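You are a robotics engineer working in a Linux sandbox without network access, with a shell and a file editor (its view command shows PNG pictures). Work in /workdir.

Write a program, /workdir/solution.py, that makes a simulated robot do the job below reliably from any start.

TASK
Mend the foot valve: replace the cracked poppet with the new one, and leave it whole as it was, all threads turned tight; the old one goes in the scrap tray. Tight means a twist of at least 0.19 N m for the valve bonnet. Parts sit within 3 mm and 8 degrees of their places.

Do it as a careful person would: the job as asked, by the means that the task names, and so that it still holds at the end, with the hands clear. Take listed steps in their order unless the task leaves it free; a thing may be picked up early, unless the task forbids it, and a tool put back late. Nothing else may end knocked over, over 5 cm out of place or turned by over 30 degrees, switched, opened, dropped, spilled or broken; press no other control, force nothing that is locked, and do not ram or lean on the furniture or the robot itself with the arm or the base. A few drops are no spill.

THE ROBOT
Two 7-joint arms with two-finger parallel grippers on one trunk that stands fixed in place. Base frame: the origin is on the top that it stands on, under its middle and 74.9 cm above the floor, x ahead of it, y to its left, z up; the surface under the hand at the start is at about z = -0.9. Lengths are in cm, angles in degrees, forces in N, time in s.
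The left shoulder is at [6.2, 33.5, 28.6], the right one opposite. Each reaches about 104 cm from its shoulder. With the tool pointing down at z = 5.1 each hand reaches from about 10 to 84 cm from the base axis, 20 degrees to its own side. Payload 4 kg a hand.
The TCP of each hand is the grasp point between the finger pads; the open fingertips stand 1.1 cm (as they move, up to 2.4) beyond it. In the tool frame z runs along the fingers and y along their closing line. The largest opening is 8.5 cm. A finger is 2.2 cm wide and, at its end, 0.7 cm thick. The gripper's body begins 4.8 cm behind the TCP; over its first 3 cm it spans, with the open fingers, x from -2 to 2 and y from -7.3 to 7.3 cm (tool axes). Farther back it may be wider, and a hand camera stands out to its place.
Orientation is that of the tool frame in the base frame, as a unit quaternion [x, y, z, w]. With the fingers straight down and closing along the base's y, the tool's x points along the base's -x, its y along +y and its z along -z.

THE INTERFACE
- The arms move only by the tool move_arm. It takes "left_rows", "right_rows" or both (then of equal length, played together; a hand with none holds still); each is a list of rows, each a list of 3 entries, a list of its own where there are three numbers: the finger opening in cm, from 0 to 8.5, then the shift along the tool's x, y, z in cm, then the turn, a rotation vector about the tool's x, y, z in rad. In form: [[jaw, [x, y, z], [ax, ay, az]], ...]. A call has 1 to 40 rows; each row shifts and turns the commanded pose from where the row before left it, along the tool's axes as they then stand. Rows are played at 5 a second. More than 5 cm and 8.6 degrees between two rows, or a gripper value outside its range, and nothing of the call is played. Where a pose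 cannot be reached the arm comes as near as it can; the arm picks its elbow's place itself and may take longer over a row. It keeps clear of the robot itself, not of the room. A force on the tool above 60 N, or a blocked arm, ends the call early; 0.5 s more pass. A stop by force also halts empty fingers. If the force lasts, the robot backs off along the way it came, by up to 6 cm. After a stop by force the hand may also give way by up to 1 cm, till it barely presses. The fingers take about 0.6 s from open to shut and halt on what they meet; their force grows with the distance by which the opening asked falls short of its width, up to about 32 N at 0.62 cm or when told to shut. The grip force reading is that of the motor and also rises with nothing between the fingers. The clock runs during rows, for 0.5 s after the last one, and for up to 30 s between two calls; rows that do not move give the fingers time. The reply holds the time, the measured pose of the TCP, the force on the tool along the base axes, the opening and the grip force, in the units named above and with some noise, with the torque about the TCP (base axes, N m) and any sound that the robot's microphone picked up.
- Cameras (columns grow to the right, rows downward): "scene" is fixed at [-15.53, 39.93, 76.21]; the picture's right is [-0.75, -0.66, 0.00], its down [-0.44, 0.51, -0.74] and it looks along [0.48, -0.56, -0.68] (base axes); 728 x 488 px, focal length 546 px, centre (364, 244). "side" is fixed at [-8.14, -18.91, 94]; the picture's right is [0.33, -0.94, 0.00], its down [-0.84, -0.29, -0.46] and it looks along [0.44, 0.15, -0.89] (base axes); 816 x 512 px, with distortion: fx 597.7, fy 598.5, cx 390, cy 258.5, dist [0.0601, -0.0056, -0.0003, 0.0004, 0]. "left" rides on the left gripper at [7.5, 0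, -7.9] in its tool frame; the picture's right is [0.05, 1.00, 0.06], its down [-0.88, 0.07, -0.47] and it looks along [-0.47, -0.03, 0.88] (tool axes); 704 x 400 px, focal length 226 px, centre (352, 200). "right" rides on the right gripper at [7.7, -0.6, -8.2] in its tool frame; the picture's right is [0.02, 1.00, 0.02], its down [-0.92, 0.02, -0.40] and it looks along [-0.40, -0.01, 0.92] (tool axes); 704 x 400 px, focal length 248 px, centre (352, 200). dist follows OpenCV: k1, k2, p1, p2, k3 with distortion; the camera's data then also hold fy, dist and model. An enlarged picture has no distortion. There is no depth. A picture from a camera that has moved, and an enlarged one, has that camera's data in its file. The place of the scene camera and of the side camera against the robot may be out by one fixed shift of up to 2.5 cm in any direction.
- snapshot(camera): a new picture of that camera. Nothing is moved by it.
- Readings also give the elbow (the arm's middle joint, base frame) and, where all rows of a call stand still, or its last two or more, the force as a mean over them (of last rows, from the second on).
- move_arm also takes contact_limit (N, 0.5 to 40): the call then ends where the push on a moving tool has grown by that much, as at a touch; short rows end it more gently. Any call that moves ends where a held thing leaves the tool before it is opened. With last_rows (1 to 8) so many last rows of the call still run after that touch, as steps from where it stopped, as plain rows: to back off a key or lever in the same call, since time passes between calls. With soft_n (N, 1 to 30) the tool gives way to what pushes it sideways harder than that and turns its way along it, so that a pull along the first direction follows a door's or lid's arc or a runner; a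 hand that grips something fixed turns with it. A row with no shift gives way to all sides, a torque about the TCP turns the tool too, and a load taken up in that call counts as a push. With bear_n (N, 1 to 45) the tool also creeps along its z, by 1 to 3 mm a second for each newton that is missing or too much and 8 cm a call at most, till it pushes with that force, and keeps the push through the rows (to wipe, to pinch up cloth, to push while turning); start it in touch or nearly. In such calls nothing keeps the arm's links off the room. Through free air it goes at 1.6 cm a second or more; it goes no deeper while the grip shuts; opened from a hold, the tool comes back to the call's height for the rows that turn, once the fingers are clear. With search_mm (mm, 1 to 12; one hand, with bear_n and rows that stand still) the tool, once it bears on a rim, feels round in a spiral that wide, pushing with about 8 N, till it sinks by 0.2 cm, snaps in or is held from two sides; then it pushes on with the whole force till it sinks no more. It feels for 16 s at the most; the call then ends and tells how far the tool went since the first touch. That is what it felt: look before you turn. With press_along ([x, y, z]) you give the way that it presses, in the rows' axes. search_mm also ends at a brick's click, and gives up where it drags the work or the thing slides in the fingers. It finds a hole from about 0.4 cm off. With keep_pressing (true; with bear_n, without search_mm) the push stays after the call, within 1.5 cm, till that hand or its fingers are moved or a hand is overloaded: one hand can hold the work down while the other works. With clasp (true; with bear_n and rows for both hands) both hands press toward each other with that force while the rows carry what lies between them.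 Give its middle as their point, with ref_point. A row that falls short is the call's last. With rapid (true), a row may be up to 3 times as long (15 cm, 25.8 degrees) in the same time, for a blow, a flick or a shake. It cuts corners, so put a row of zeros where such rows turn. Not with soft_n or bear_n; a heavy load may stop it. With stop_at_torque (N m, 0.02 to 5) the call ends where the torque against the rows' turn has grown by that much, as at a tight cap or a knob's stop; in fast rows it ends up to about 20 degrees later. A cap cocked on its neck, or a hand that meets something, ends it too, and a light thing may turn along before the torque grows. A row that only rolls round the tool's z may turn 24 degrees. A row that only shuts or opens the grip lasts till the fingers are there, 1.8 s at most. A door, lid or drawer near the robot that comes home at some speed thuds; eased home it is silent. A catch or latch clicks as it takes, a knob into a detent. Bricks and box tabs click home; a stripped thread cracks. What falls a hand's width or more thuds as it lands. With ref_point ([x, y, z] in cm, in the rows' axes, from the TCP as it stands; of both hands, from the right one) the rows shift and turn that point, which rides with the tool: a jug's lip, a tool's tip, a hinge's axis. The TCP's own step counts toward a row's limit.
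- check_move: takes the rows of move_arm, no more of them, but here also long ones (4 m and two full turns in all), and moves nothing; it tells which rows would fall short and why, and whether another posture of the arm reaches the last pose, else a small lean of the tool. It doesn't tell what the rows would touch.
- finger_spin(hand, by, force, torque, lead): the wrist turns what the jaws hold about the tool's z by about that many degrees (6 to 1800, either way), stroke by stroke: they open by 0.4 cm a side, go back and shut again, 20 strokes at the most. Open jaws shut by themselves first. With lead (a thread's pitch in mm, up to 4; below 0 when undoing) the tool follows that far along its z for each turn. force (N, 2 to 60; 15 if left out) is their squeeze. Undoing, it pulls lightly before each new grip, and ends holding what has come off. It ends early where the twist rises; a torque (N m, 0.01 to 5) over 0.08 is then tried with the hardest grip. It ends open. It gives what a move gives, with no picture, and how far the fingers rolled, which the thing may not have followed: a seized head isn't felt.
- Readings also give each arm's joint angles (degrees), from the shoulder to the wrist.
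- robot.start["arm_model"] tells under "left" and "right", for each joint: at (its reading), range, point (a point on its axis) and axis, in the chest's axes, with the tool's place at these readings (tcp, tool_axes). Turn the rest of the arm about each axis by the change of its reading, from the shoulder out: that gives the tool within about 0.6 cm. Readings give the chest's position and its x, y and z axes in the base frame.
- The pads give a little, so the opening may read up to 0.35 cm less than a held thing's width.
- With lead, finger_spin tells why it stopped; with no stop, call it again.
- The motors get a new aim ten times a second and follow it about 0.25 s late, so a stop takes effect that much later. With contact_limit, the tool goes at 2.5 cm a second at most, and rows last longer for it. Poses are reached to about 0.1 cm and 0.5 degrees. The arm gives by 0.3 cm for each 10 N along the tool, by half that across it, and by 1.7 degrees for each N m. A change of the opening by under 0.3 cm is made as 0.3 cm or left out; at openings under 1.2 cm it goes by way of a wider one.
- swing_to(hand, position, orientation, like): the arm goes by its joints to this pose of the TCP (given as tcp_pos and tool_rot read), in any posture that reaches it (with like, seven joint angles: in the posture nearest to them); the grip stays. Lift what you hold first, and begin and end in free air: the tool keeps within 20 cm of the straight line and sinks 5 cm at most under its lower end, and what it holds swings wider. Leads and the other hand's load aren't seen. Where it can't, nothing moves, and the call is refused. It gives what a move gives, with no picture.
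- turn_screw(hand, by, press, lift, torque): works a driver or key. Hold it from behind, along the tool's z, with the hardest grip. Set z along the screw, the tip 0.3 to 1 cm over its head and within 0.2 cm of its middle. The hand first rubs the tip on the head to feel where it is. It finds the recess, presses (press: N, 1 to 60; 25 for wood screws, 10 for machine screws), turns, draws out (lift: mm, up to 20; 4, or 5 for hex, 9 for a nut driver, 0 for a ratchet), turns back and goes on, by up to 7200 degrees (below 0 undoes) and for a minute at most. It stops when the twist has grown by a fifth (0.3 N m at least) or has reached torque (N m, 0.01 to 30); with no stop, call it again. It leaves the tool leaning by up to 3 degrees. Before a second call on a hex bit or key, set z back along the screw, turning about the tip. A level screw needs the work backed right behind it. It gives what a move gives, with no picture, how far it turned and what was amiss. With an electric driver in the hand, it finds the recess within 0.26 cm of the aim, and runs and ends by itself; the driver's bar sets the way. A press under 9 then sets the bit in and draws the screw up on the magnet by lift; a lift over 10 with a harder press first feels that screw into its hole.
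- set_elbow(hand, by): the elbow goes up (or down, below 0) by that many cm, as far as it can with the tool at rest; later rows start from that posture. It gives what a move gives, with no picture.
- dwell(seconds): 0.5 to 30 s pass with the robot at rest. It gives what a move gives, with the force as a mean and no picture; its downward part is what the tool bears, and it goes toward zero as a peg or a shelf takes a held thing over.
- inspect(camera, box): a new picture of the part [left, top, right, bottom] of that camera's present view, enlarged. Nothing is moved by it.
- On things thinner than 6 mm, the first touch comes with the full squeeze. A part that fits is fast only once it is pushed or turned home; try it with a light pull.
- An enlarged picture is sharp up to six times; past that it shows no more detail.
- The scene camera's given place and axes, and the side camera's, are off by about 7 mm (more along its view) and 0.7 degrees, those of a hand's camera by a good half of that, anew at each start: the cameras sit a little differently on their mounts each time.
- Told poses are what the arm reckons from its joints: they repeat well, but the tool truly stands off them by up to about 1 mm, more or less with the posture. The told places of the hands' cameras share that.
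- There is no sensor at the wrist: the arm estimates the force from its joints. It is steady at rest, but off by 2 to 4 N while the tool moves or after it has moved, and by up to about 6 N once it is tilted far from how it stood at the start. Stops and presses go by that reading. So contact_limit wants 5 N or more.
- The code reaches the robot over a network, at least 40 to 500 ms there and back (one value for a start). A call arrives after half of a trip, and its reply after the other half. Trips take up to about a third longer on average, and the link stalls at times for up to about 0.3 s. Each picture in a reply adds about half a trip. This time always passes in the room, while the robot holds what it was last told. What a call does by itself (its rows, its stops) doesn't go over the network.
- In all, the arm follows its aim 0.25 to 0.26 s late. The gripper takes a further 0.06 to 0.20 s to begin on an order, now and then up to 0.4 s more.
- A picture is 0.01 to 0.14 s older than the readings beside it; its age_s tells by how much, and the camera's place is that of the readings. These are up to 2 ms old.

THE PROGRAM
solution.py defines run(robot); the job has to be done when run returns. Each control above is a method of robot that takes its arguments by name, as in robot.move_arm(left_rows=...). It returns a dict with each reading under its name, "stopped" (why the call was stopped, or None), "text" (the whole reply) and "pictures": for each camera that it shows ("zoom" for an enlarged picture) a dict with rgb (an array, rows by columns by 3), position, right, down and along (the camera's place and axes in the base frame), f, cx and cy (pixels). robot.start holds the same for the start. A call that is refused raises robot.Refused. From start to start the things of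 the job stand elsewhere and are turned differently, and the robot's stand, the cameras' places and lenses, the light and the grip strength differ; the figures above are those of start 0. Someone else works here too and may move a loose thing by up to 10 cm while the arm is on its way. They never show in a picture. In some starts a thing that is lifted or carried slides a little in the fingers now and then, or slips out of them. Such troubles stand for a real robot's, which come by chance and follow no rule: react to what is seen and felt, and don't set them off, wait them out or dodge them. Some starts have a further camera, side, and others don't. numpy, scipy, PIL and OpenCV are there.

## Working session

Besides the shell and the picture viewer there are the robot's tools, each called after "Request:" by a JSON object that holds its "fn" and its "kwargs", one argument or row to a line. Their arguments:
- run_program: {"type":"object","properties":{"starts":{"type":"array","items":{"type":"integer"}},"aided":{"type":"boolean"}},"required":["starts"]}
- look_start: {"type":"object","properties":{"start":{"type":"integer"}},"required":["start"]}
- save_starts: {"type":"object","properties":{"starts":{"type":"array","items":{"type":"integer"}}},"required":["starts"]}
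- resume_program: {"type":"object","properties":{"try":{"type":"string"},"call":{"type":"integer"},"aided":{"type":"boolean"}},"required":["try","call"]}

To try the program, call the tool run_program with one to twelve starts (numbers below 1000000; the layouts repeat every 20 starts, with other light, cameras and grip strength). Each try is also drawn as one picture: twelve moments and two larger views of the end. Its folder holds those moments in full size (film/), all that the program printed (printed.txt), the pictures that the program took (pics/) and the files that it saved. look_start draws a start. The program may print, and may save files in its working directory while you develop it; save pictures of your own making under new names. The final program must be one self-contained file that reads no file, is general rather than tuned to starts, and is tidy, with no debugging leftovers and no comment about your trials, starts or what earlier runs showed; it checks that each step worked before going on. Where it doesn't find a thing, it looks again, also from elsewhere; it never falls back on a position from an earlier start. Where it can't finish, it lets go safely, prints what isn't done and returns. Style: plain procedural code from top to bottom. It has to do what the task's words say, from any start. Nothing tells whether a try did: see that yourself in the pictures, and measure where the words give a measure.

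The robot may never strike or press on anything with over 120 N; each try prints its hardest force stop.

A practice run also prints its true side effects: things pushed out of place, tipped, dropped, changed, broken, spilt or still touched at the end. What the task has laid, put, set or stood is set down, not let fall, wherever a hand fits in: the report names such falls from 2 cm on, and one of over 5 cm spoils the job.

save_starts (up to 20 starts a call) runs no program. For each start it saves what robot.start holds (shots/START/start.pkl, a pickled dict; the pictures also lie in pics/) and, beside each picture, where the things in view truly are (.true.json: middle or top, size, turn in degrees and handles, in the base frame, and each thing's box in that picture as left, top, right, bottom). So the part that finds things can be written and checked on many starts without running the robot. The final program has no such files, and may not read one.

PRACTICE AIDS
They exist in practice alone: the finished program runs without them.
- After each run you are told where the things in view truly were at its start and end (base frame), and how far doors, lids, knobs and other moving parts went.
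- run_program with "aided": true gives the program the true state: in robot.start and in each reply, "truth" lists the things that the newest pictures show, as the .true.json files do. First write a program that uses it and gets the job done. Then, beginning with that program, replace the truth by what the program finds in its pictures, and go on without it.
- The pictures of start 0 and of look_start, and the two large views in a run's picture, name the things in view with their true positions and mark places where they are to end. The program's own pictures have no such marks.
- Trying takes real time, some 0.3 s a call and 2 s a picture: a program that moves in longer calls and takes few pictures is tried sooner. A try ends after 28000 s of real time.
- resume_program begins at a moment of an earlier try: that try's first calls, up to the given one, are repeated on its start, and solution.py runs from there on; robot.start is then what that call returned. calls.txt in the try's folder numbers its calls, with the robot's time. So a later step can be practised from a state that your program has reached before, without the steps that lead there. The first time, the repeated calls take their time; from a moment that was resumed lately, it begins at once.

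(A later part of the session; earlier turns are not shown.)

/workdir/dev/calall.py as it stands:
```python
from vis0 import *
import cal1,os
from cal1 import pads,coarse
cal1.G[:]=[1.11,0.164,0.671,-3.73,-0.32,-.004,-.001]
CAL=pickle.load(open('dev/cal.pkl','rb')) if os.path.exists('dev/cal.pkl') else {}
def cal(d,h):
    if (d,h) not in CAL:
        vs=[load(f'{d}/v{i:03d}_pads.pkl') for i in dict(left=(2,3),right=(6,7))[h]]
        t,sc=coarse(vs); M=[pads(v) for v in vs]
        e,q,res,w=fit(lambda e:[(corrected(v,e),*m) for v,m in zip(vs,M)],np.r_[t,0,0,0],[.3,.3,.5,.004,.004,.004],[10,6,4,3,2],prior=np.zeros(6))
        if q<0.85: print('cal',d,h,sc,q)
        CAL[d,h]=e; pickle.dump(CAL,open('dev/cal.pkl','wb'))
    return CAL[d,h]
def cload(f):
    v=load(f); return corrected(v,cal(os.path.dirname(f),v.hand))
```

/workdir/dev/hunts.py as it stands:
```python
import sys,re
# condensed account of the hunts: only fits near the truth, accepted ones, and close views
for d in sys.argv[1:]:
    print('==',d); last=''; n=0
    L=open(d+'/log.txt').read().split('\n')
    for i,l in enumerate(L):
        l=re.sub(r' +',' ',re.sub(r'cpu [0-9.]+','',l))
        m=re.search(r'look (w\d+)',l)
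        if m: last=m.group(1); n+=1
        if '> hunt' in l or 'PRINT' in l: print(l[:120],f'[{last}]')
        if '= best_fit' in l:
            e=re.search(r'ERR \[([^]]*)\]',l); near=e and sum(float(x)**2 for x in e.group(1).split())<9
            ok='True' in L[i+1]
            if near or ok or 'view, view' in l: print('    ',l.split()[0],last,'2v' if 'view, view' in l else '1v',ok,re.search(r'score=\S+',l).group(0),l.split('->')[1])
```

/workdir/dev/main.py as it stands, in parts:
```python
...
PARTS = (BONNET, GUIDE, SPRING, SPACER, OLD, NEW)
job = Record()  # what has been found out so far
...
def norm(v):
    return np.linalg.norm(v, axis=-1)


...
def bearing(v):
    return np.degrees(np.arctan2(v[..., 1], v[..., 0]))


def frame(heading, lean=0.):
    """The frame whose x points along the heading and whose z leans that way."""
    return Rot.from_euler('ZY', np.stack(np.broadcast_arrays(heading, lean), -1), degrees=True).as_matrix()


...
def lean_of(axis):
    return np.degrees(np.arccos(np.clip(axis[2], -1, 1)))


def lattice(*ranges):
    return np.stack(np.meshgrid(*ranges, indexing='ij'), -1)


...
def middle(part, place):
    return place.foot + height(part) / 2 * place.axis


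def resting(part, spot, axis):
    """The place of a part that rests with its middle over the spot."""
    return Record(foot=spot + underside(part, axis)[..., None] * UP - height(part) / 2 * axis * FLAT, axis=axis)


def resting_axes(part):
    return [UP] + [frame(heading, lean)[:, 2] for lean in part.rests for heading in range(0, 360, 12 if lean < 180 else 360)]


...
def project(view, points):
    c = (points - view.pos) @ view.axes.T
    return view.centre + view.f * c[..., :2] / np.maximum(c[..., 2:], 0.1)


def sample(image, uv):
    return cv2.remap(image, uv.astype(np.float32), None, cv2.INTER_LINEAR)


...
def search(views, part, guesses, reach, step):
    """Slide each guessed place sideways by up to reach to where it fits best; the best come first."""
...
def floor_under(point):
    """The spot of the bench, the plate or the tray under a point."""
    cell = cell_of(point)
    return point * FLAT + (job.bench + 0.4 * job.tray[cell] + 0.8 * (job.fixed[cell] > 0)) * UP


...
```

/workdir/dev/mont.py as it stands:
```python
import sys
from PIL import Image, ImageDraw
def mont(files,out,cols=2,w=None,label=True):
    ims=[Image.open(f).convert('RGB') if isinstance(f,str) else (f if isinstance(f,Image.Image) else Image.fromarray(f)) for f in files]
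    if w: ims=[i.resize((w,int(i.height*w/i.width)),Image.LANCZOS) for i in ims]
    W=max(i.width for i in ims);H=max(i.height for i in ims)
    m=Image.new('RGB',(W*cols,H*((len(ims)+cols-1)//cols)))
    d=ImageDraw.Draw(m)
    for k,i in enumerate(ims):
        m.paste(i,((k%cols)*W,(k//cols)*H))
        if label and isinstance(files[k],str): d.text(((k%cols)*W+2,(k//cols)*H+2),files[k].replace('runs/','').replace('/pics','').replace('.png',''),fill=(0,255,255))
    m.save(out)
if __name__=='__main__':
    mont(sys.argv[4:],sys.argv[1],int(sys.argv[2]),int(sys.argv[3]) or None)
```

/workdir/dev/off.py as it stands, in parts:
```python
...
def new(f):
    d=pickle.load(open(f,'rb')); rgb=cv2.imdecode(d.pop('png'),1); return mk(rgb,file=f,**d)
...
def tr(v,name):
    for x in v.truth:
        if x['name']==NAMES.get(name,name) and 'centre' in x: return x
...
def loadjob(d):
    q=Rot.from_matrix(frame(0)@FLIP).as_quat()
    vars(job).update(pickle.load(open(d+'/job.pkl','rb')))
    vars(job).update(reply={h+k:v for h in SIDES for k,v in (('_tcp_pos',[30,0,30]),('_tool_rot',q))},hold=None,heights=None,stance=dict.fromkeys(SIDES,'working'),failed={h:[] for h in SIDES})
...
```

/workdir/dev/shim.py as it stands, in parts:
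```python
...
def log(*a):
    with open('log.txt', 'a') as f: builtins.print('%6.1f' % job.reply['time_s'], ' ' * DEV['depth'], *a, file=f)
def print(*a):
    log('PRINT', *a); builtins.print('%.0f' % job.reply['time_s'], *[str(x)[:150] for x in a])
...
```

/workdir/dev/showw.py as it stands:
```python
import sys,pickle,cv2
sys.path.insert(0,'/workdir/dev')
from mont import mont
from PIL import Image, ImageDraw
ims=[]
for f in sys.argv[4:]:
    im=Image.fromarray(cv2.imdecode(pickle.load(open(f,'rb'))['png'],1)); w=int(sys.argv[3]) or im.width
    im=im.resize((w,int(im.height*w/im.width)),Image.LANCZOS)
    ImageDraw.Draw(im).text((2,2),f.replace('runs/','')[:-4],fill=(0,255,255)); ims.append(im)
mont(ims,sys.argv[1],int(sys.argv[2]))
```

```bash
cd /workdir && python dev/hunts.py runs/016_start20[1456] runs/016_start207 runs/016_start209 | grep -E "==|PRINT|2v" | sed -E 's/score=[0-9.]+\}  //; s/PRINT Trying again: //' | cut -c1-165
```

```text
== runs/016_start201
     175.9 w054 2v True {foot=[ 18.48 -15.18 -0.37] axis=[0. 0. 1.] score=0.85} TRUTH [18.4, -15.2, 3.2] tilt 0 ERR [ 0.09 0.02 -0.01]
 359.8 DROP stem guide at [25. 2. 15.] [w057]
     367.9 w059 2v True {foot=[25.37 2.2 8.79] axis=[-0. 0.01 1. ] score=0.82} TRUTH [25.3, 2.2, 9.5] tilt 0 ERR [ 0.07 0. -0.02]
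 420.1 DROP spring at [15. 5. 13.] [w062]
     527.0 w118 2v False {foot=[41.75 -8.38 2.21] axis=[-0.01 -0.03 1. ] score=0.27} 
     554.1 w122 2v False {foot=[25.86 3.17 4.17] axis=[ 0.79 0.58 -0.2 ] score=0.37} TRUTH [16.0, 5.7, 0.7] tilt 90 ERR [10.89 -1.78 3.21]
     596.0 w140 2v False {foot=[41.73 -8.39 2.37] axis=[0.03 0.02 1. ] score=0.29} 
     676.6 w175 2v True {foot=[16.73 6.69 0.48] axis=[-0.67 -0.74 -0.02] score=0.50} TRUTH [16.0, 5.7, 0.7] tilt 90 ERR [-0.14 0.02 -0.25]
 705.1 DROP spacer at [ 23. -16. 17.] [w176]
     740.0 w180 2v True {foot=[ 22.29 -16.47 -0.42] axis=[-0.01 0.03 1. ] score=0.82} TRUTH [22.2, -16.4, 0.0] tilt 0 ERR [ 0.08 -0.06 0.03]
 765.8 DROP cracked poppet at [22. 19. 16.] [w181]
     810.9 w197 2v False {foot=[26.19 2.42 7.93] axis=[-0.06 -0.02 -1. ] score=0.45} TRUTH [25.8, 18.2, 2.6] tilt 60 ERR [ 0.17 -15.84 1.77]
     831.9 w200 2v False {foot=[15.28 -4.72 -1.74] axis=[0.04 0.08 1. ] score=0.35} TRUTH [25.8, 18.2, 2.6] tilt 60 ERR [-10.37 -22.64 -0.79]
     852.9 w203 2v False {foot=[15.33 -4.74 -1.68] axis=[0.03 0.09 1. ] score=0.36} TRUTH [25.8, 18.2, 2.6] tilt 60 ERR [-10.36 -22.63 -0.73]
     904.6 w223 2v True {foot=[22.8 18.73 0.78] axis=[ 0.85 -0.17 0.5 ] score=0.68} TRUTH [25.8, 18.2, 2.6] tilt 60 ERR [ 0.03 -0.07 -0.06]
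 934.3 DROP new poppet at [25. 2. 16.] [w224]
     942.1 w226 2v False {foot=[26.11 2.23 4.18] axis=[0.01 0.02 1. ] score=0.33} TRUTH [15.9, 2.3, 1.0] tilt 103 ERR [10.24 0. 6.74]
     976.2 w234 2v True {foot=[12.54 1.42 1.68] axis=[ 0.94 0.24 -0.23] score=0.67} TRUTH [15.9, 2.3, 1.0] tilt 103 ERR [-0.01 -0.02 -0.15]
1049.5 the left hand finds no way [w237]
1175.2 the spring isn't where it should be [w243]
     1205.7 w248 2v False {foot=[23.02 3.62 -0.42] axis=[ 0.54 0.84 -0.09] score=0.31} 
     1243.2 w258 2v True {foot=[-1.36 18.77 0.49] axis=[0.49 0.87 0.03] score=0.56} TRUTH [-0.8, 19.9, 0.7] tilt 90 ERR [ 0.09 -0. -0.17]
1243.2 the left hand finds no way [w258]
1276.5 the right hand finds no way [w258]
1282.3 the right hand finds no way [w258]
1289.1 the right hand finds no way [w258]
1302.8 the left hand finds no way [w258]
1337.3 DROP spring at [ 1. 18. 27.] [w259]
     1378.3 w276 2v False {foot=[26.24 1.01 4.25] axis=[ 0.48 -0.87 -0.14] score=0.28} 
     1436.5 w293 2v True {foot=[ 3.87 27.65 0.55] axis=[-0.61 -0.78 0.15] score=0.57} TRUTH [3.1, 26.8, 0.7] tilt 90 ERR [-0.03 -0.16 0.04]
1436.5 the right hand finds no way [w293]
1496.9 the right hand can't set the spring down there [w295]
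1520.3 the right hand can't set the spring down there [w296]
1545.1 the right hand can't set the spring down there [w297]
1573.9 the right hand can't set the spring down there [w298]
1733.9 PRINT OK [w309]
== runs/016_start204
     119.5 w026 2v True {foot=[ 33.07 -16.73 -1.07] axis=[-0. -0.01 1. ] score=0.79} TRUTH [33.1, -16.7, 2.5] tilt 0 ERR [-0.04 -0.06 -0.16]
 311.1 DROP stem guide at [17. -1. 18.] [w029]
     332.1 w033 2v True {foot=[15.26 1.9 -1.01] axis=[0.01 0.01 1. ] score=0.81} TRUTH [15.3, 1.9, -0.3] tilt 0 ERR [-0.04 0.01 -0.05]
 351.4 DROP spring at [ 35. -25. 11.] [w034]
     416.8 w090 2v False {foot=[24.47 -9.04 3.31] axis=[ 0.55 0.79 -0.26] score=0.36} 
     467.2 w120 2v True {foot=[ 35.06 -29.17 -0.03] axis=[-0.15 0.99 -0.02] score=0.53} TRUTH [34.9, -27.9, 0.1] tilt 90 ERR [-0.02 -0.04 -0.16]
 495.0 DROP spacer at [36. -6. 6.] [w121]
     521.0 w125 2v True {foot=[36.06 -6.05 -1.04] axis=[0.04 0. 1. ] score=0.85} TRUTH [36.1, -6.0, -0.5] tilt 0 ERR [-0.02 -0.04 -0.11]
 570.9 DROP new poppet at [ 33. -17. 14.] [w128]
     590.0 w132 2v True {foot=[ 32.91 -16.78 -0.95] axis=[ 0. -0.01 1. ] score=0.81} TRUTH [32.9, -16.8, 2.5] tilt 0 ERR [ 0.02 0. -0.04]
 643.2 DROP spacer at [26. -9. 16.] [w135]
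     653.8 w137 2v False {foot=[25.04 -9.16 5.32] axis=[0.12 0.06 0.99] score=0.44} 
     675.7 w141 2v True {foot=[32.29 -7.14 -1.12] axis=[0.02 0.05 1. ] score=0.88} TRUTH [32.4, -7.1, -0.5] tilt 0 ERR [-0.1 -0.02 -0.18]
 732.6 DROP spring at [ 35. -27. 14.] [w144]
 769.0 the right hand met something on its way down [w158]
     803.2 w173 2v False {foot=[24.88 -5.16 1.3 ] axis=[-0.02 -0.99 0.1 ] score=0.27} 
     867.8 w222 2v False {foot=[ 35.35 -19.76 -0.24] axis=[ 0.26 -0.96 -0.11] score=0.47} TRUTH [35.8, -20.8, 0.1] tilt 90 ERR [-0.13 -0.15 -0.48]
 890.7 the right hand met something on its way down [w224]
     961.8 w282 2v False {foot=[ 24.49 -10.81 -0.77] axis=[-0.98 0.12 0.15] score=0.28} 
     1012.3 w311 2v True {foot=[ 36.09 -22.08 0.02] axis=[-0.23 0.97 -0.02] score=0.50} TRUTH [35.8, -20.8, 0.1] tilt 90 ERR [ 0. -0.07 -0.11]
1109.5 DROP stem guide at [15. 2. 14.] [w316]
     1135.4 w320 2v True {foot=[14.74 2.08 -0.93] axis=[ 0.01 -0. 1. ] score=0.82} TRUTH [14.7, 2.0, -0.3] tilt 0 ERR [0.05 0.08 0.03]
1182.2 DROP bonnet at [25. -8. 24.] [w323]
     1189.2 w325 2v False {foot=[ 24.75 -13.65 8.25] axis=[0.1 0.99 0.09] score=0.30} TRUTH [34.1, 5.8, 1.8] tilt 90 ERR [ -8.88 -14.65 6.88]
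     1214.8 w331 2v True {foot=[30.47 2.51 1.9 ] axis=[ 0.74 0.67 -0.03] score=0.58} TRUTH [34.1, 5.8, 1.8] tilt 90 ERR [-0.03 -0.06 -0.07]
1298.6 PRINT OK [w338]
== runs/016_start205
     171.0 w056 2v True {foot=[ 39.63 -25.02 -0.59] axis=[0. 0.01 1. ] score=0.72} TRUTH [39.5, -25.0, 3.0] tilt 0 ERR [ 0.14 0.02 -0.07]
 353.6 DROP stem guide at [34. 6. 14.] [w059]
     382.8 w063 2v True {foot=[34.49 6.06 -0.56] axis=[ 0.02 -0.03 1. ] score=0.84} TRUTH [34.6, 6.0, 0.1] tilt 0 ERR [-0.1 0.04 0.02]
 400.6 stopped in row 9 (left hand): the held thing left the tool; the commanded pose is now the mea [w064]
     475.8 w112 2v False {foot=[ 27.53 -11.68 0.44] axis=[-0.72 0.69 0.06] score=0.27} TRUTH [20.9, -6.0, 0.5] tilt 90 ERR [ 5.71 -4.79 0.02]
     502.8 w117 2v True {foot=[19.82 -5.22 0.68] axis=[ 0.83 -0.56 -0.06] score=0.62} TRUTH [20.9, -6.0, 0.5] tilt 90 ERR [-0.02 0.06 0.1 ]
 517.2 the right hand can't get round the spring [w118]
     572.0 w144 2v True {foot=[19.83 -5.32 0.62] axis=[ 0.83 -0.55 -0.04] score=0.55} TRUTH [20.9, -6.0, 0.5] tilt 90 ERR [ 0. -0.03 0.07]
 596.8 the left hand can't get round the spring [w145]
     657.3 w172 2v True {foot=[21.96 -6.77 0.6 ] axis=[-0.82 0.57 -0.05] score=0.52} TRUTH [20.9, -6.0, 0.5] tilt 90 ERR [ 0.01 -0.04 0.02]
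 677.4 the right hand can't get round the spring [w173]
     732.2 w200 2v True {foot=[21.96 -6.78 0.56] axis=[-0.8 0.59 -0.01] score=0.53} TRUTH [20.9, -6.0, 0.5] tilt 90 ERR [ 0.02 -0.02 0.05]
 758.9 the left hand can't get round the spring [w201]
     819.3 w228 2v True {foot=[21.97 -6.76 0.55] axis=[-0.82 0.57 0.01] score=0.52} TRUTH [20.9, -6.0, 0.5] tilt 90 ERR [ 0.01 -0.03 0.07]
 883.8 DROP spacer at [15. 1. 8.] [w231]
     916.5 w235 2v True {foot=[14.74 1.49 -0.58] axis=[ 0.04 -0.01 1. ] score=0.90} TRUTH [14.7, 1.4, -0.1] tilt 0 ERR [ 0.06 0.09 -0.03]
 979.3 DROP new poppet at [ 39. -26. 15.] [w238]
     1004.6 w242 2v True {foot=[ 39.56 -25.09 -0.64] axis=[0.01 0.01 1. ] score=0.73} TRUTH [39.5, -25.1, 3.0] tilt 0 ERR [ 0.08 0.04 -0.11]
1099.3 stopped in row 7 (right hand): the arm was blocked (upper arm on something outside); the comm [w247]
1253.0 PRINT OK [w258]
== runs/016_start206
     128.1 w018 2v True {foot=[ 4.71 10.63 -0.41] axis=[ 0.01 -0.01 1. ] score=0.60} TRUTH [4.6, 10.6, 2.8] tilt 0 ERR [0.13 0. 0.16]
 322.7 DROP stem guide at [24. 8. 18.] [w021]
     348.6 w025 2v True {foot=[21.37 6.31 -0.64] axis=[-0.01 -0. 1. ] score=0.69} TRUTH [21.4, 6.4, 0.0] tilt 0 ERR [-0.04 -0.09 0.01]
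 374.0 DROP spring at [29. 10. 10.] [w026]
     404.5 w030 2v True {foot=[28.81 14.08 0.36] axis=[-0.12 -0.98 -0.13] score=0.52} TRUTH [28.8, 12.9, 0.4] tilt 90 ERR [-0.14 -0.03 -0.2 ]
 436.6 DROP spacer at [ 18. -24. 9.] [w031]
     474.9 w035 2v True {foot=[ 15.85 -25.05 -0.67] axis=[ 0.01 -0. 1. ] score=0.86} TRUTH [15.9, -25.0, -0.2] tilt 0 ERR [-0.05 -0.05 -0.04]
 538.6 DROP new poppet at [ 5. 10. 14.] [w038]
     571.1 w042 2v True {foot=[ 4.62 10.55 -0.56] axis=[-0. -0. 1.] score=0.64} TRUTH [4.6, 10.6, 2.8] tilt 0 ERR [ 0.01 -0.06 0.01]
 655.0 DROP spacer at [ 15. -13. 16.] [w045]
     690.5 w049 2v True {foot=[ 17.71 -22.74 -0.65] axis=[ 0. -0. 1.] score=0.85} TRUTH [17.7, -22.7, -0.2] tilt 180 ERR [ 0.01 -0.04 -0.02]
 773.7 the right hand can't get round the spring [w052]
     813.3 w060 2v False {foot=[13.91 6.72 0.52] axis=[-0.75 -0.66 0.04] score=0.27} 
     838.8 w064 2v False {foot=[15.13 0.84 2.96] axis=[-0.27 0.91 0.31] score=0.35} 
     870.9 w072 2v False {foot=[16.04 6.77 2.65] axis=[-0.86 -0.51 0.06] score=0.26} 
 878.3 the left hand finds no way [w101]
 927.7 the left hand finds no way [w133]
     1000.8 w141 2v False {foot=[15.55 5.98 0.24] axis=[-0.99 -0.13 -0.01] score=0.24} 
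     1069.0 w176 2v True {foot=[28.86 14.1 0.3 ] axis=[-0.04 -1. 0.04] score=0.53} TRUTH [28.8, 12.9, 0.4] tilt 90 ERR [ 0.02 -0.02 -0.05]
1105.0 DROP spring at [29. 14. 14.] [w177]
1339.3 PRINT STUCK spring valve the spring can't be found [w345]
== runs/016_start207
     153.8 w049 2v True {foot=[ 12.78 -20.52 -0.64] axis=[-0. -0. 1.] score=0.75} TRUTH [12.8, -20.5, 2.8] tilt 0 ERR [-0.03 -0.02 0.04]
 351.4 DROP spring at [31. 10. 15.] [w054]
     382.4 w058 2v True {foot=[25.34 2.69 0.29] axis=[ 0.01 -0. 1. ] score=0.51} TRUTH [25.2, 2.7, 1.4] tilt 0 ERR [ 0.15 -0.02 0.16]
 391.2 the spring isn't where it should be [w059]
     419.7 w063 2v True {foot=[25.31 2.7 0.31] axis=[-0. 0. 1.] score=0.55} TRUTH [25.2, 2.7, 1.4] tilt 0 ERR [0.1 0. 0.18]
 428.4 the spring isn't where it should be [w064]
     457.0 w068 2v True {foot=[25.17 2.78 0. ] axis=[ 0.02 -0.01 1. ] score=0.56} TRUTH [25.2, 2.7, 1.4] tilt 0 ERR [-0. 0.06 -0.13]
 465.8 the spring isn't where it should be [w069]
     493.6 w073 2v True {foot=[25.15 2.75 -0.01] axis=[0. 0. 1.] score=0.53} TRUTH [25.2, 2.7, 1.4] tilt 0 ERR [-0.05 0.05 -0.14]
 502.3 the spring isn't where it should be [w074]
     530.2 w078 2v True {foot=[25.25 2.78 0.11] axis=[0. 0. 1.] score=0.54} TRUTH [25.2, 2.7, 1.4] tilt 0 ERR [ 0.05 0.08 -0.02]
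 587.7 DROP spacer at [30. 9. 16.] [w081]
     613.2 w085 2v False {foot=[37.2 0.26 -0.75] axis=[0.03 0.01 1. ] score=0.48} TRUTH [37.2, 0.2, -0.2] tilt 0 ERR [ 0.01 0.06 -0.11]
     638.2 w091 2v False {foot=[31.3 -6.47 2.97] axis=[-0.12 0.99 -0.01] score=0.20} 
     678.2 w114 2v False {foot=[33.71 27.68 2.62] axis=[ 1. -0.03 0.05] score=0.41} 
     717.9 w133 2v False {foot=[37.1 0.19 -1.14] axis=[0.01 0.01 1. ] score=0.48} TRUTH [37.2, 0.2, -0.2] tilt 0 ERR [-0.09 -0.01 -0.5 ]
     756.8 w157 2v False {foot=[31.57 17.46 0.03] axis=[ 0. -1. 0.08] score=0.41} 
     776.9 w160 2v False {foot=[32.06 17.55 1. ] axis=[-0.01 -1. 0.09] score=0.43} 
     839.5 w209 2v False {foot=[ 14.14 -19.23 3.71] axis=[ 0.53 -0.85 0.04] score=0.43} 
 884.1 DROP cracked poppet at [21. 3. 17.] [w219]
     891.2 w221 2v True {foot=[20.87 2.61 2.86] axis=[-0. -0. 1.] score=0.73} TRUTH [20.9, 2.6, 6.3] tilt 0 ERR [-0.03 -0. 0.04]
 963.4 DROP new poppet at [17. -9. 18.] [w224]
     1170.3 w348 2v True {foot=[ 18.5 -29.37 1.46] axis=[-0.21 0.95 -0.23] score=0.58} TRUTH [17.9, -26.1, 0.7] tilt 103 ERR [-0.12 0.03 -0.04]
1244.0 PRINT STUCK spacer valve no hand can get at the spacer [w352]
== runs/016_start209
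     138.4 w026 2v True {foot=[ 23.88 -22.79 -0.56] axis=[ 0. -0. 1.] score=0.72} TRUTH [23.9, -22.9, 2.9] tilt 0 ERR [-0.02 0.09 0.05]
 296.4 stopped in row 3 (left hand): the held thing left the tool; the commanded pose is now the mea [w027]
     309.3 w029 2v False {foot=[ 14.56 -26.38 6.08] axis=[ 0.02 -0.04 1. ] score=0.41} TRUTH [3.0, -24.0, 2.2] tilt 90 ERR [11.67 -2.55 8.85]
     343.6 w038 2v True {foot=[ 7.62 -25.68 2.22] axis=[-0.94 0.34 0.01] score=0.67} TRUTH [3.0, -24.0, 2.2] tilt 90 ERR [-0.07 0.01 0.05]
 377.6 DROP stem guide at [ 15. -26. 22.] [w039]
     388.9 w041 2v True {foot=[ 15.41 -26.32 8.45] axis=[-0.02 0. 1. ] score=0.75} TRUTH [15.2, -26.3, 9.1] tilt 0 ERR [ 0.19 -0.02 0.02]
 411.4 stopped in row 23 (left hand): the held thing left the tool; the commanded pose is now the me [w042]
     433.6 w046 2v True {foot=[24.43 11.54 -0.6 ] axis=[-0. -0.01 1. ] score=0.79} TRUTH [24.4, 11.4, 0.1] tilt 0 ERR [ 0.03 0.13 -0.02]
 458.4 DROP spring at [30. -2. 27.] [w047]
 508.0 the left hand fell short [w062]
     560.8 w078 2v True {foot=[ 35.17 -20.28 0.39] axis=[ 0.03 -1. 0.03] score=0.61} TRUTH [35.1, -21.6, 0.5] tilt 90 ERR [ 0.11 0.04 -0.06]
 592.2 DROP spacer at [ 15. -26. 24.] [w079]
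     608.2 w081 2v False {foot=[ 14.69 -27.28 4.08] axis=[-0.54 -0.84 -0.08] score=0.43} TRUTH [15.2, -26.4, 9.8] tilt 23 ERR [-0.75 -1.25 -5.76]
 623.3 the right hand finds no way [w101]
     657.4 w103 2v False {foot=[ 16.18 -24.8 7.2 ] axis=[-0.93 0.36 0.01] score=0.42} 
     681.3 w109 2v False {foot=[ 15.29 -24.97 1.38] axis=[0.01 0.01 1. ] score=0.29} 
     715.6 w113 2v True {foot=[ 21.43 -28.93 -0.61] axis=[ 0.02 -0. 1. ] score=0.85} TRUTH [21.3, -29.0, -0.1] tilt 180 ERR [ 0.14 0.07 -0.06]
 734.7 the left hand can't get round the spacer [w114]
     771.1 w118 2v True {foot=[ 21.21 -28.94 -0.72] axis=[-0.02 -0.02 1. ] score=0.87} TRUTH [21.3, -29.0, -0.1] tilt 180 ERR [-0.09 0.05 -0.17]
 788.0 the spacer isn't where it should be [w119]
     822.2 w123 2v True {foot=[ 21.2 -29.26 -0.62] axis=[-0.03 -0.01 1. ] score=0.83} 
 849.4 the left hand can't get round the spacer [w124]
     894.8 w128 2v True {foot=[ 21.2 -29.26 -0.64] axis=[-0.04 -0.01 1. ] score=0.84} 
 917.8 the right hand can't get round the spacer [w129]
     964.4 w133 2v True {foot=[ 21.29 -29.3 -0.47] axis=[-0.02 -0.03 1. ] score=0.87} 
 981.1 the spacer isn't where it should be [w134]
     1030.1 w138 2v True {foot=[ 21.28 -30.16 -0.59] axis=[-0. -0.02 1. ] score=0.90} TRUTH [21.1, -30.2, -0.1] tilt 180 ERR [ 0.18 0.03 -0.05]
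1030.1 the left hand finds no way [w138]
1069.9 the cracked poppet isn't where it should be [w139]
1072.2 the left hand finds no way [w139]
1076.2 the left hand finds no way [w139]
1080.1 the left hand finds no way [w139]
1084.0 the left hand finds no way [w139]
1087.9 the left hand finds no way [w139]
1091.9 the left hand finds no way [w139]
1095.8 the left hand finds no way [w139]
1099.7 the left hand finds no way [w139]
1103.6 the left hand finds no way [w139]
1107.5 the left hand finds no way [w139]
1111.5 the left hand finds no way [w139]
1111.5 PRINT STUCK cracked poppet tray too many tries have failed [w139]
```

```bash
cd /workdir && R=runs/016_start; python dev/showw.py /tmp/a.png 4 400 ${R}200/w055*.pkl ${R}208/w045*.pkl ${R}201/w063*.pkl ${R}201/w175*.pkl ${R}201/w222*.pkl ${R}204/w035*.pkl ${R}204/w222*.pkl ${R}205/w065*.pkl ${R}205/w118*.pkl ${R}206/w052*.pkl ${R}206/w178*.pkl ${R}207/w058*.pkl ${R}207/w059*.pkl ${R}207/w085*.pkl ${R}209/w081*.pkl ${R}209/w114*.pkl ${R}209/w119*.pkl ${R}209/w139*.pkl ${R}201/w243*.pkl ${R}201/w296*.pkl
```

```text
(no output)
```

View /tmp/a.png

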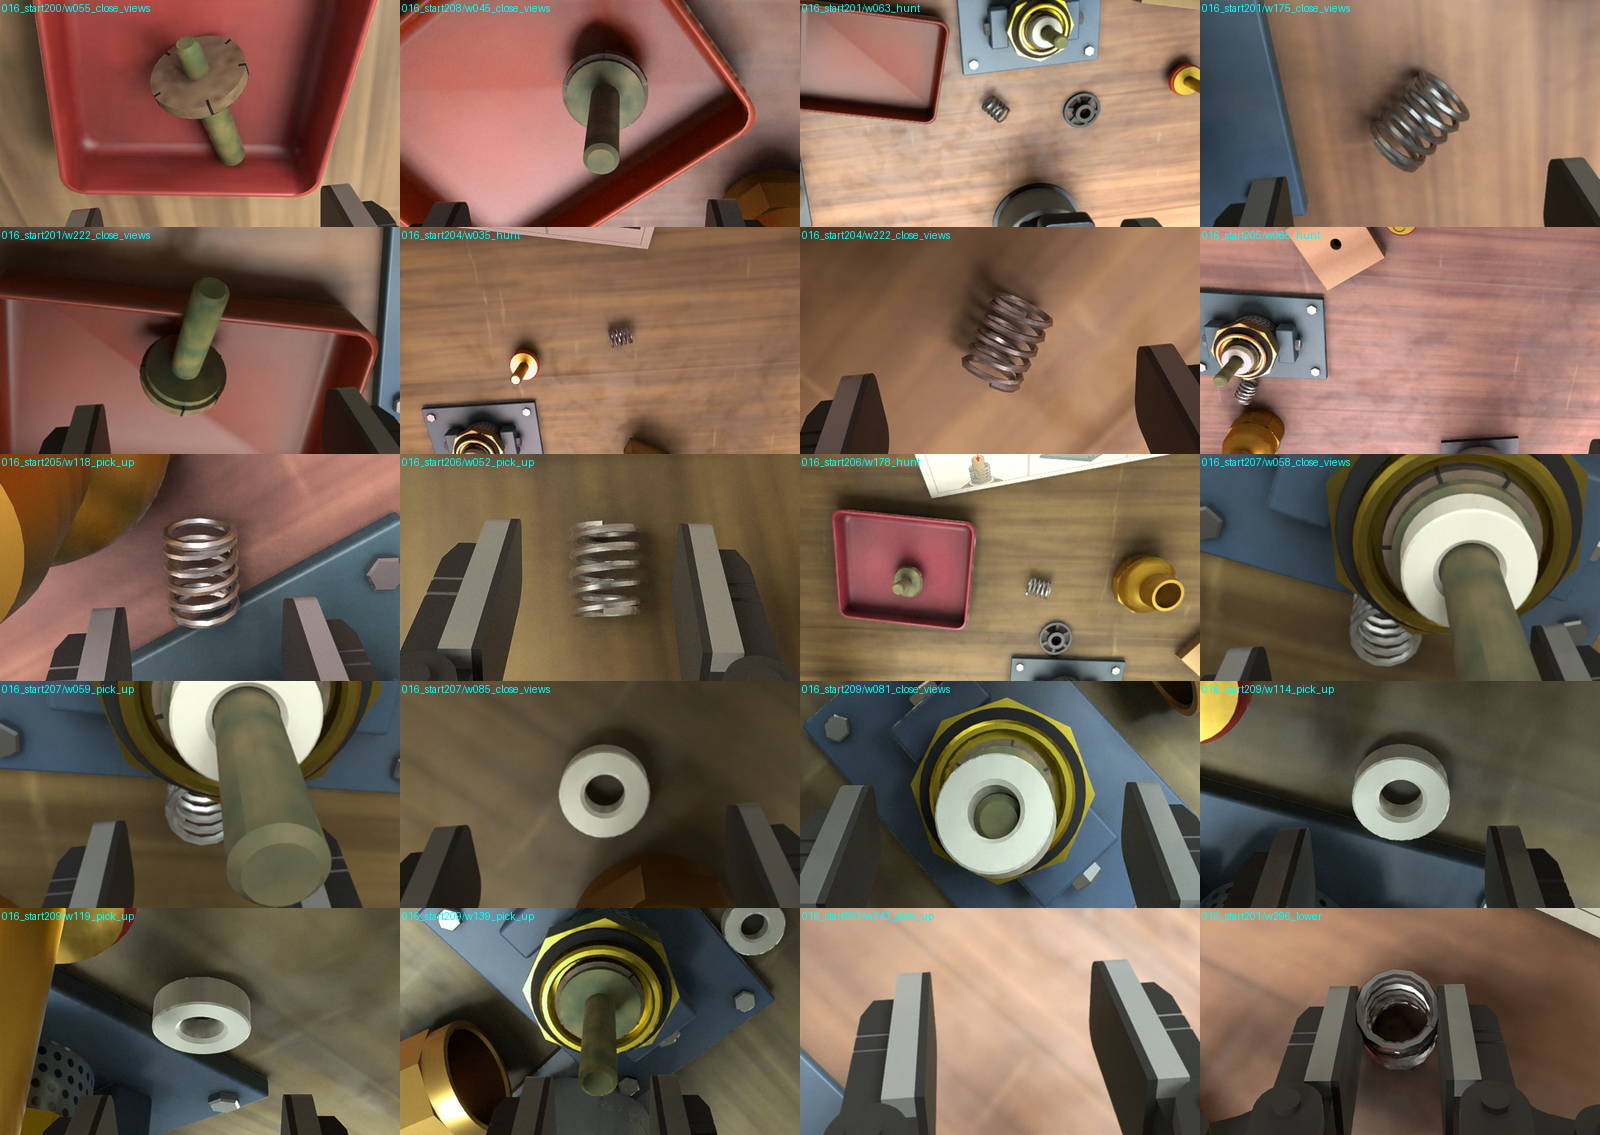

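```bash
cd /workdir && cat > dev/cases.py <<'EOF'
import re,glob,numpy as np
def vec(s): return np.array([float(x) for x in s.replace(',',' ').split()])
def cases(pattern='runs/01[3-9]_*'):
    out=[]
    for d in sorted(glob.glob(pattern)):
        looks=[]; L=open(d+'/log.txt').read().split('\n'); lastref=None; hunting=None
        for i,l in enumerate(L):
            m=re.search(r'look (w\S+) (.*)',l)
            if '> hunt' in l: hunting=l.split('> hunt ')[1].strip()
            if m:
                looks.append(d+'/'+m.group(1))
                if 'hunt' in m.group(1) and 'best_fit' not in L[i+1]: out.append(dict(kind='tile',part=hunting,files=looks[-1:],tile=vec(m.group(2).strip('[] ')),t=float(l.split()[0]),run=d))
            if ' refine ' in l: lastref=l
            m=re.search(r'= (locate \w+|best_fit \[view\]|best_fit \[view, view\]) ([a-z ]+) \{',l)
            if m:
                kind={'l':'locate'}.get(m.group(1)[0]) or ('2v' if ',' in m.group(1) else '1v')
                P=re.findall(r'foot=\[([^]]*)\] axis=\[([^]]*)\](?: score=([-0-9.]+))?',l+(lastref if '-> None' in l else ''))
                t=re.search(r'TRUTH \[([^]]*)\] tilt (\w+)',l); e=re.search(r'ERR \[([^]]*)\]',l)
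                out.append(dict(kind=kind,part=m.group(2),files=looks[-2 if kind=='2v' else -1:],guess=(vec(P[0][0]),vec(P[0][1])),foot=vec(P[1][0]),axis=vec(P[1][1]),score=float(P[1][2]),
                    truth=t and vec(t.group(1)),tilt=t and t.group(2),err=np.linalg.norm(vec(e.group(1))) if e else None,none='-> None' in l,t=float(l.split()[0]),run=d))
    return out
EOF
cat > /tmp/t5.py <<'EOF'
exec(open('/workdir/dev/off.py').read())
from cases import cases
C=cases(); BY={p.name:p for p in PARTS}
for p in PARTS:
    for kind in ('locate','2v','1v'):
        for inv in ((0,1) if kind=='locate' else (None,)):
            S=[c for c in C if c['kind']==kind and c['part']==p.name and (inv is None or (c['guess'][0][2]>2.3)==inv)]
            T=sorted(c['score'] for c in S if (kind=='locate' or c['err'] is not None and c['err']<0.9))
            F=sorted((c['score'] for c in S if kind!='locate' and c['err'] is not None and c['err']>3),reverse=True)
            print(p.name,kind,inv,len(T),'true low',T[:7],'med',T[len(T)//2] if T else '', '| false',len(F),F[:5])
rows=[]
for c in C:
    if 'poppet' in c['part'] and c['kind']!='tile' and c['err'] is not None and c['err']<0.9 and c['score']>0.4:
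        for f in c['files']:
            v=new(f); job.size=v.state['size']; place=Record(foot=c['foot'],axis=c['axis']/norm(c['axis']))
            turn = frame(bearing(place.axis), lean_of(place.axis))
            outward = np.array([turn @ frame(angle)[:, 0] for angle in range(0, 360, 10)])
            outward = outward[np.argsort(outward @ (place.foot - v.pos))[:12]]
            r=[np.median(sample(v.tone, project(v, (place.foot + job.size * (rr * outward + 1.52 * place.axis))[None])) @ [1, -1.25, 0.25]) for rr in (1.7,1.63,1.58,1.52)]
            rows.append((c['part'][0]=='n',*r,f))
for j in range(1,5):
    print(j,'new low',np.sort([r[j] for r in rows if r[0]])[:6],'old high',np.sort([r[j] for r in rows if not r[0]])[-6:],len(rows))
EOF
python /tmp/t5.py
```

```text
bonnet locate 0 59 true low [0.72, 0.75, 0.75, 0.76, 0.77, 0.77, 0.77] med 0.85 | false 0 []
bonnet locate 1 79 true low [0.69, 0.7, 0.74, 0.74, 0.76, 0.77, 0.77] med 0.82 | false 0 []
bonnet 2v None 5 true low [0.58, 0.65, 0.67, 0.84, 0.87] med 0.67 | false 2 [0.41, 0.3]
bonnet 1v None 4 true low [0.64, 0.71, 0.76, 0.87] med 0.76 | false 8 [0.52, 0.45, 0.44, 0.39, 0.34]
stem guide locate 0 52 true low [0.73, 0.73, 0.74, 0.75, 0.75, 0.76, 0.76] med 0.82 | false 0 []
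stem guide locate 1 59 true low [0.74, 0.74, 0.75, 0.75, 0.75, 0.75, 0.76] med 0.8 | false 0 []
stem guide 2v None 9 true low [0.69, 0.75, 0.77, 0.79, 0.8, 0.81, 0.82] med 0.8 | false 0 []
stem guide 1v None 7 true low [0.77, 0.8, 0.84, 0.85, 0.86, 0.86, 0.92] med 0.85 | false 0 []
spring locate 0 72 true low [0.03, 0.2, 0.21, 0.21, 0.21, 0.5, 0.5] med 0.63 | false 0 []
spring locate 1 57 true low [0.56, 0.57, 0.58, 0.59, 0.59, 0.59, 0.6] med 0.64 | false 0 []
spring 2v None 22 true low [0.47, 0.5, 0.5, 0.51, 0.52, 0.52, 0.52] med 0.54 | false 2 [0.37, 0.27]
spring 1v None 30 true low [0.42, 0.44, 0.46, 0.46, 0.47, 0.47, 0.48] med 0.58 | false 60 [0.52, 0.5, 0.47, 0.47, 0.46]
spacer locate 0 57 true low [0.8, 0.8, 0.81, 0.81, 0.81, 0.81, 0.83] med 0.86 | false 0 []
spacer locate 1 59 true low [0.72, 0.72, 0.72, 0.74, 0.75, 0.75, 0.76] med 0.85 | false 0 []
spacer 2v None 14 true low [0.48, 0.48, 0.82, 0.85, 0.85, 0.85, 0.86] med 0.86 | false 1 [0.43]
spacer 1v None 14 true low [0.87, 0.87, 0.89, 0.89, 0.89, 0.9, 0.91] med 0.92 | false 22 [0.69, 0.69, 0.67, 0.67, 0.67]
cracked poppet locate 0 54 true low [0.53, 0.55, 0.59, 0.63, 0.65, 0.65, 0.66] med 0.71 | false 0 []
cracked poppet locate 1 33 true low [0.7, 0.73, 0.73, 0.73, 0.74, 0.74, 0.74] med 0.77 | false 0 []
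cracked poppet 2v None 8 true low [0.41, 0.56, 0.68, 0.69, 0.69, 0.71, 0.72] med 0.69 | false 19 [0.47, 0.47, 0.46, 0.45, 0.45]
cracked poppet 1v None 10 true low [0.49, 0.49, 0.5, 0.51, 0.55, 0.67, 0.69] med 0.67 | false 296 [0.87, 0.84, 0.82, 0.81, 0.81]
new poppet locate 0 83 true low [0.61, 0.61, 0.61, 0.61, 0.62, 0.62, 0.62] med 0.64 | false 0 []
new poppet locate 1 27 true low [0.79, 0.79, 0.82, 0.82, 0.82, 0.82, 0.83] med 0.86 | false 0 []
new poppet 2v None 33 true low [0.58, 0.6, 0.6, 0.64, 0.67, 0.72, 0.72] med 0.79 | false 1 [0.33]
new poppet 1v None 41 true low [0.43, 0.52, 0.54, 0.56, 0.67, 0.71, 0.74] med 0.83 | false 436 [0.83, 0.79, 0.79, 0.78, 0.78]
1 new low [0.15 0.21 0.28 0.32 0.32 0.35] old high [0.42 0.43 0.45 0.45 0.46 0.47] 269
2 new low [0.23 0.39 0.45 0.49 0.49 0.5 ] old high [0.23 0.24 0.25 0.29 0.33 0.35] 269
3 new low [0.32 0.41 0.46 0.5  0.5  0.51] old high [0.17 0.17 0.19 0.19 0.2  0.2 ] 269
4 new low [0.32 0.37 0.4  0.41 0.44 0.46] old high [0.16 0.16 0.17 0.19 0.19 0.19] 269
```

```bash
cd /workdir && cat > /tmp/t6.py <<'EOF'
exec(open('/workdir/dev/off.py').read())
from cases import cases
C=cases(); BY={p.name:p for p in PARTS}
ef0=edge_field
def make(pre,thr,blur):
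  def ef(view, shrink):
    if shrink not in view.fields:
        s1=min(1,shrink*pre)
        tone = cv2.resize(view.tone, None, fx=s1, fy=s1, interpolation=cv2.INTER_AREA)
        gx, gy = cv2.Sobel(tone, -1, 1, 0) / 8, cv2.Sobel(tone, -1, 0, 1) / 8
        tensor = np.dstack([(gx * gx - gy * gy).sum(2), 2 * (gx * gy).sum(2), (gx * gx + gy * gy).sum(2)])
        tensor = cv2.resize(tensor, None, fx=shrink/s1, fy=shrink/s1, interpolation=cv2.INTER_AREA)
        tensor = cv2.GaussianBlur(tensor, (0, 0), blur)
        view.fields[shrink] = tensor[..., :2] / np.sqrt((tensor[..., 2:] + 1e-9) * (tensor[..., 2:] + thr ** 2))
    return view.fields[shrink]
  return ef
seen=set()
for c in C:
    if c['kind']!='tile' or c['part'] not in sys.argv[1:]: continue
    v=new(c['files'][0]); part=BY[c['part']]; t=tr(v,part.name)
    if not t: continue
    T=np.array(t['centre']); tile=c['tile']
    if abs(T-tile)[0]>9 or abs(T-tile)[1]>15: continue
    key=(c['run'],tuple(T.round()),tuple(v.tcp.round()))
    if key in seen: continue
    seen.add(key)
    loadjob(c['run']); out=[]
    spots = [floor_under(spot) for spot in tile + lattice([-6, 0, 6], [-12, -6, 0, 6, 12], [0]).reshape(-1, 3)]
    guesses = [resting(part, spot, axis) for spot in spots for axis in resting_axes(part)]
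    for edge_field in (ef0,make(9,0.1,0.7)):
        v.fields={}
        G=search([v],part,guesses,3,0.25); taken=[]; rank=None; ts=0; fs=0
        for g in G:
            m=middle(part,g)
            if all(norm(m-p)>2 for p in taken):
                if norm((m-T)[:2])<2: 
                    if rank is None: rank=len(taken); ts=g.score
                elif not fs: fs=g.score; fm=m
                taken.append(m)
        out.append(f'rank {rank} true {ts:.2f} false {fs:.2f}')
    print(c['files'][0][9:-9],part.name,T,t['tilt'],' | '.join(out),flush=True)
EOF
(python /tmp/t6.py spring > /tmp/o1.txt &  python /tmp/t6.py "new poppet" "cracked poppet" > /tmp/o2.txt; wait); cat /tmp/o1.txt; grep -v "rank 0.*rank 0" /tmp/o2.txt; wc -l /tmp/o2.txt
```

```text
start108/w032 spring [29.9 24.   0.4] 0 rank 0 true 0.67 false 0.44 | rank 0 true 0.69 false 0.34
start200/w042 spring [ 22.1 -17.2   0.3] 180 rank 0 true 0.74 false 0.57 | rank 0 true 0.72 false 0.52
start201/w063 spring [16.   5.7  0.7] 90 rank 3 true 0.50 false 0.62 | rank 1 true 0.50 false 0.53
start201/w087 spring [16.   5.7  0.7] 90 rank 4 true 0.44 false 0.52 | rank 3 true 0.46 false 0.51
start201/w111 spring [16.   5.7  0.7] 90 rank 4 true 0.45 false 0.52 | rank 0 true 0.48 false 0.45
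start201/w149 spring [16.   5.7  0.7] 90 rank 5 true 0.38 false 0.47 | rank 3 true 0.42 false 0.44
start201/w172 spring [16.   5.7  0.7] 90 rank 0 true 0.51 false 0.41 | rank 0 true 0.51 false 0.39
start201/w254 spring [-0.8 19.9  0.7] 90 rank 0 true 0.48 false 0.48 | rank 0 true 0.49 false 0.42
start201/w260 spring [ 3.1 26.8  0.7] 90 rank 4 true 0.27 false 0.43 | rank 1 true 0.35 false 0.36
start201/w290 spring [ 3.1 26.8  0.7] 90 rank 0 true 0.37 false 0.31 | rank 0 true 0.37 false 0.28
start204/w035 spring [ 34.9 -27.9   0.1] 90 rank 2 true 0.40 false 0.50 | rank 1 true 0.42 false 0.47
start204/w063 spring [ 34.9 -27.9   0.1] 90 rank 3 true 0.34 false 0.52 | rank 1 true 0.38 false 0.46
start204/w087 spring [ 34.9 -27.9   0.1] 90 rank 3 true 0.45 false 0.57 | rank 2 true 0.47 false 0.53
start204/w117 spring [ 34.9 -27.9   0.1] 90 rank 0 true 0.54 false 0.46 | rank 0 true 0.54 false 0.42
start204/w145 spring [ 35.8 -20.8   0.1] 90 rank 0 true 0.45 false 0.36 | rank 0 true 0.47 false 0.33
start204/w195 spring [ 35.8 -20.8   0.1] 90 rank 0 true 0.47 false 0.38 | rank 0 true 0.47 false 0.36
start204/w219 spring [ 35.8 -20.8   0.1] 90 rank 0 true 0.48 false 0.47 | rank 0 true 0.49 false 0.42
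start204/w308 spring [ 35.8 -20.8   0.1] 90 rank 0 true 0.55 false 0.45 | rank 0 true 0.55 false 0.39
start205/w095 spring [20.9 -6.   0.5] 90 rank 6 true 0.46 false 0.57 | rank 3 true 0.49 false 0.55
start205/w114 spring [20.9 -6.   0.5] 90 rank 0 true 0.58 false 0.52 | rank 0 true 0.58 false 0.48
start206/w027 spring [28.8 12.9  0.4] 90 rank 1 true 0.49 false 0.58 | rank 1 true 0.50 false 0.58
start206/w172 spring [28.8 12.9  0.4] 90 rank 2 true 0.41 false 0.45 | rank 1 true 0.42 false 0.44
start206/w178 spring [27.1  9.3  0.4] 90 rank 2 true 0.44 false 0.59 | rank 1 true 0.45 false 0.58
start206/w210 spring [27.1  9.3  0.4] 90 rank 28 true 0.21 false 0.47 | rank 3 true 0.34 false 0.41
start206/w230 spring [27.1  9.3  0.4] 90 rank 6 true 0.40 false 0.47 | rank 1 true 0.42 false 0.46
start206/w252 spring [27.1  9.3  0.4] 90 rank 5 true 0.40 false 0.43 | rank 0 true 0.45 false 0.42
start206/w272 spring [27.1  9.3  0.4] 90 rank 5 true 0.42 false 0.50 | rank 1 true 0.44 false 0.45
start207/w055 spring [25.2  2.7  1.4] 0 rank 0 true 0.67 false 0.43 | rank 0 true 0.65 false 0.32
start207/w060 spring [25.2  2.7  1.4] 0 rank 0 true 0.78 false 0.58 | rank 0 true 0.74 false 0.57
start208/w031 spring [ 20.1 -27.9   0.2] 90 rank 2 true 0.40 false 0.42 | rank 0 true 0.49 false 0.39
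start209/w060 spring [ 35.1 -21.6   0.5] 90 rank 0 true 0.53 false 0.45 | rank 0 true 0.55 false 0.42
start2/w028 cracked poppet [20.7 21.7  3.2] 0 rank 1 true 0.62 false 0.72 | rank 1 true 0.59 false 0.74
start2/w033 cracked poppet [15.5 20.   1. ] 103 rank 2 true 0.52 false 0.73 | rank 2 true 0.45 false 0.73
start103/w015 new poppet [ 20.2 -11.1   3.4] 0 rank 1 true 0.73 false 0.79 | rank 1 true 0.73 false 0.76
start200/w023 new poppet [31.7  0.   2.5] 0 rank 1 true 0.69 false 0.74 | rank 0 true 0.64 false 0.62
start200/w049 cracked poppet [19.8 17.   0.8] 103 rank 1 true 0.46 false 0.75 | rank 1 true 0.39 false 0.70
start200/w085 cracked poppet [19.8 17.   0.8] 103 rank 2 true 0.47 false 0.67 | rank 2 true 0.41 false 0.67
start200/w114 cracked poppet [19.8 17.   0.8] 103 rank 1 true 0.45 false 0.64 | rank 2 true 0.39 false 0.64
start200/w135 cracked poppet [19.8 17.   0.8] 103 rank 3 true 0.40 false 0.56 | rank 3 true 0.36 false 0.52
start200/w161 cracked poppet [19.8 17.   0.8] 103 rank 4 true 0.42 false 0.59 | rank 3 true 0.38 false 0.56
start200/w187 cracked poppet [19.8 17.   0.8] 103 rank 3 true 0.36 false 0.66 | rank 3 true 0.33 false 0.66
start202/w060 new poppet [19.4 12.   4. ] 0 rank 1 true 0.54 false 0.58 | rank 1 true 0.51 false 0.55
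start202/w100 new poppet [19.4 12.   4. ] 0 rank 5 true 0.33 false 0.58 | rank 5 true 0.32 false 0.55
start203/w015 new poppet [ 20.2 -11.1   3.4] 0 rank 1 true 0.76 false 0.80 | rank 1 true 0.74 false 0.76
56 /tmp/o2.txt
```

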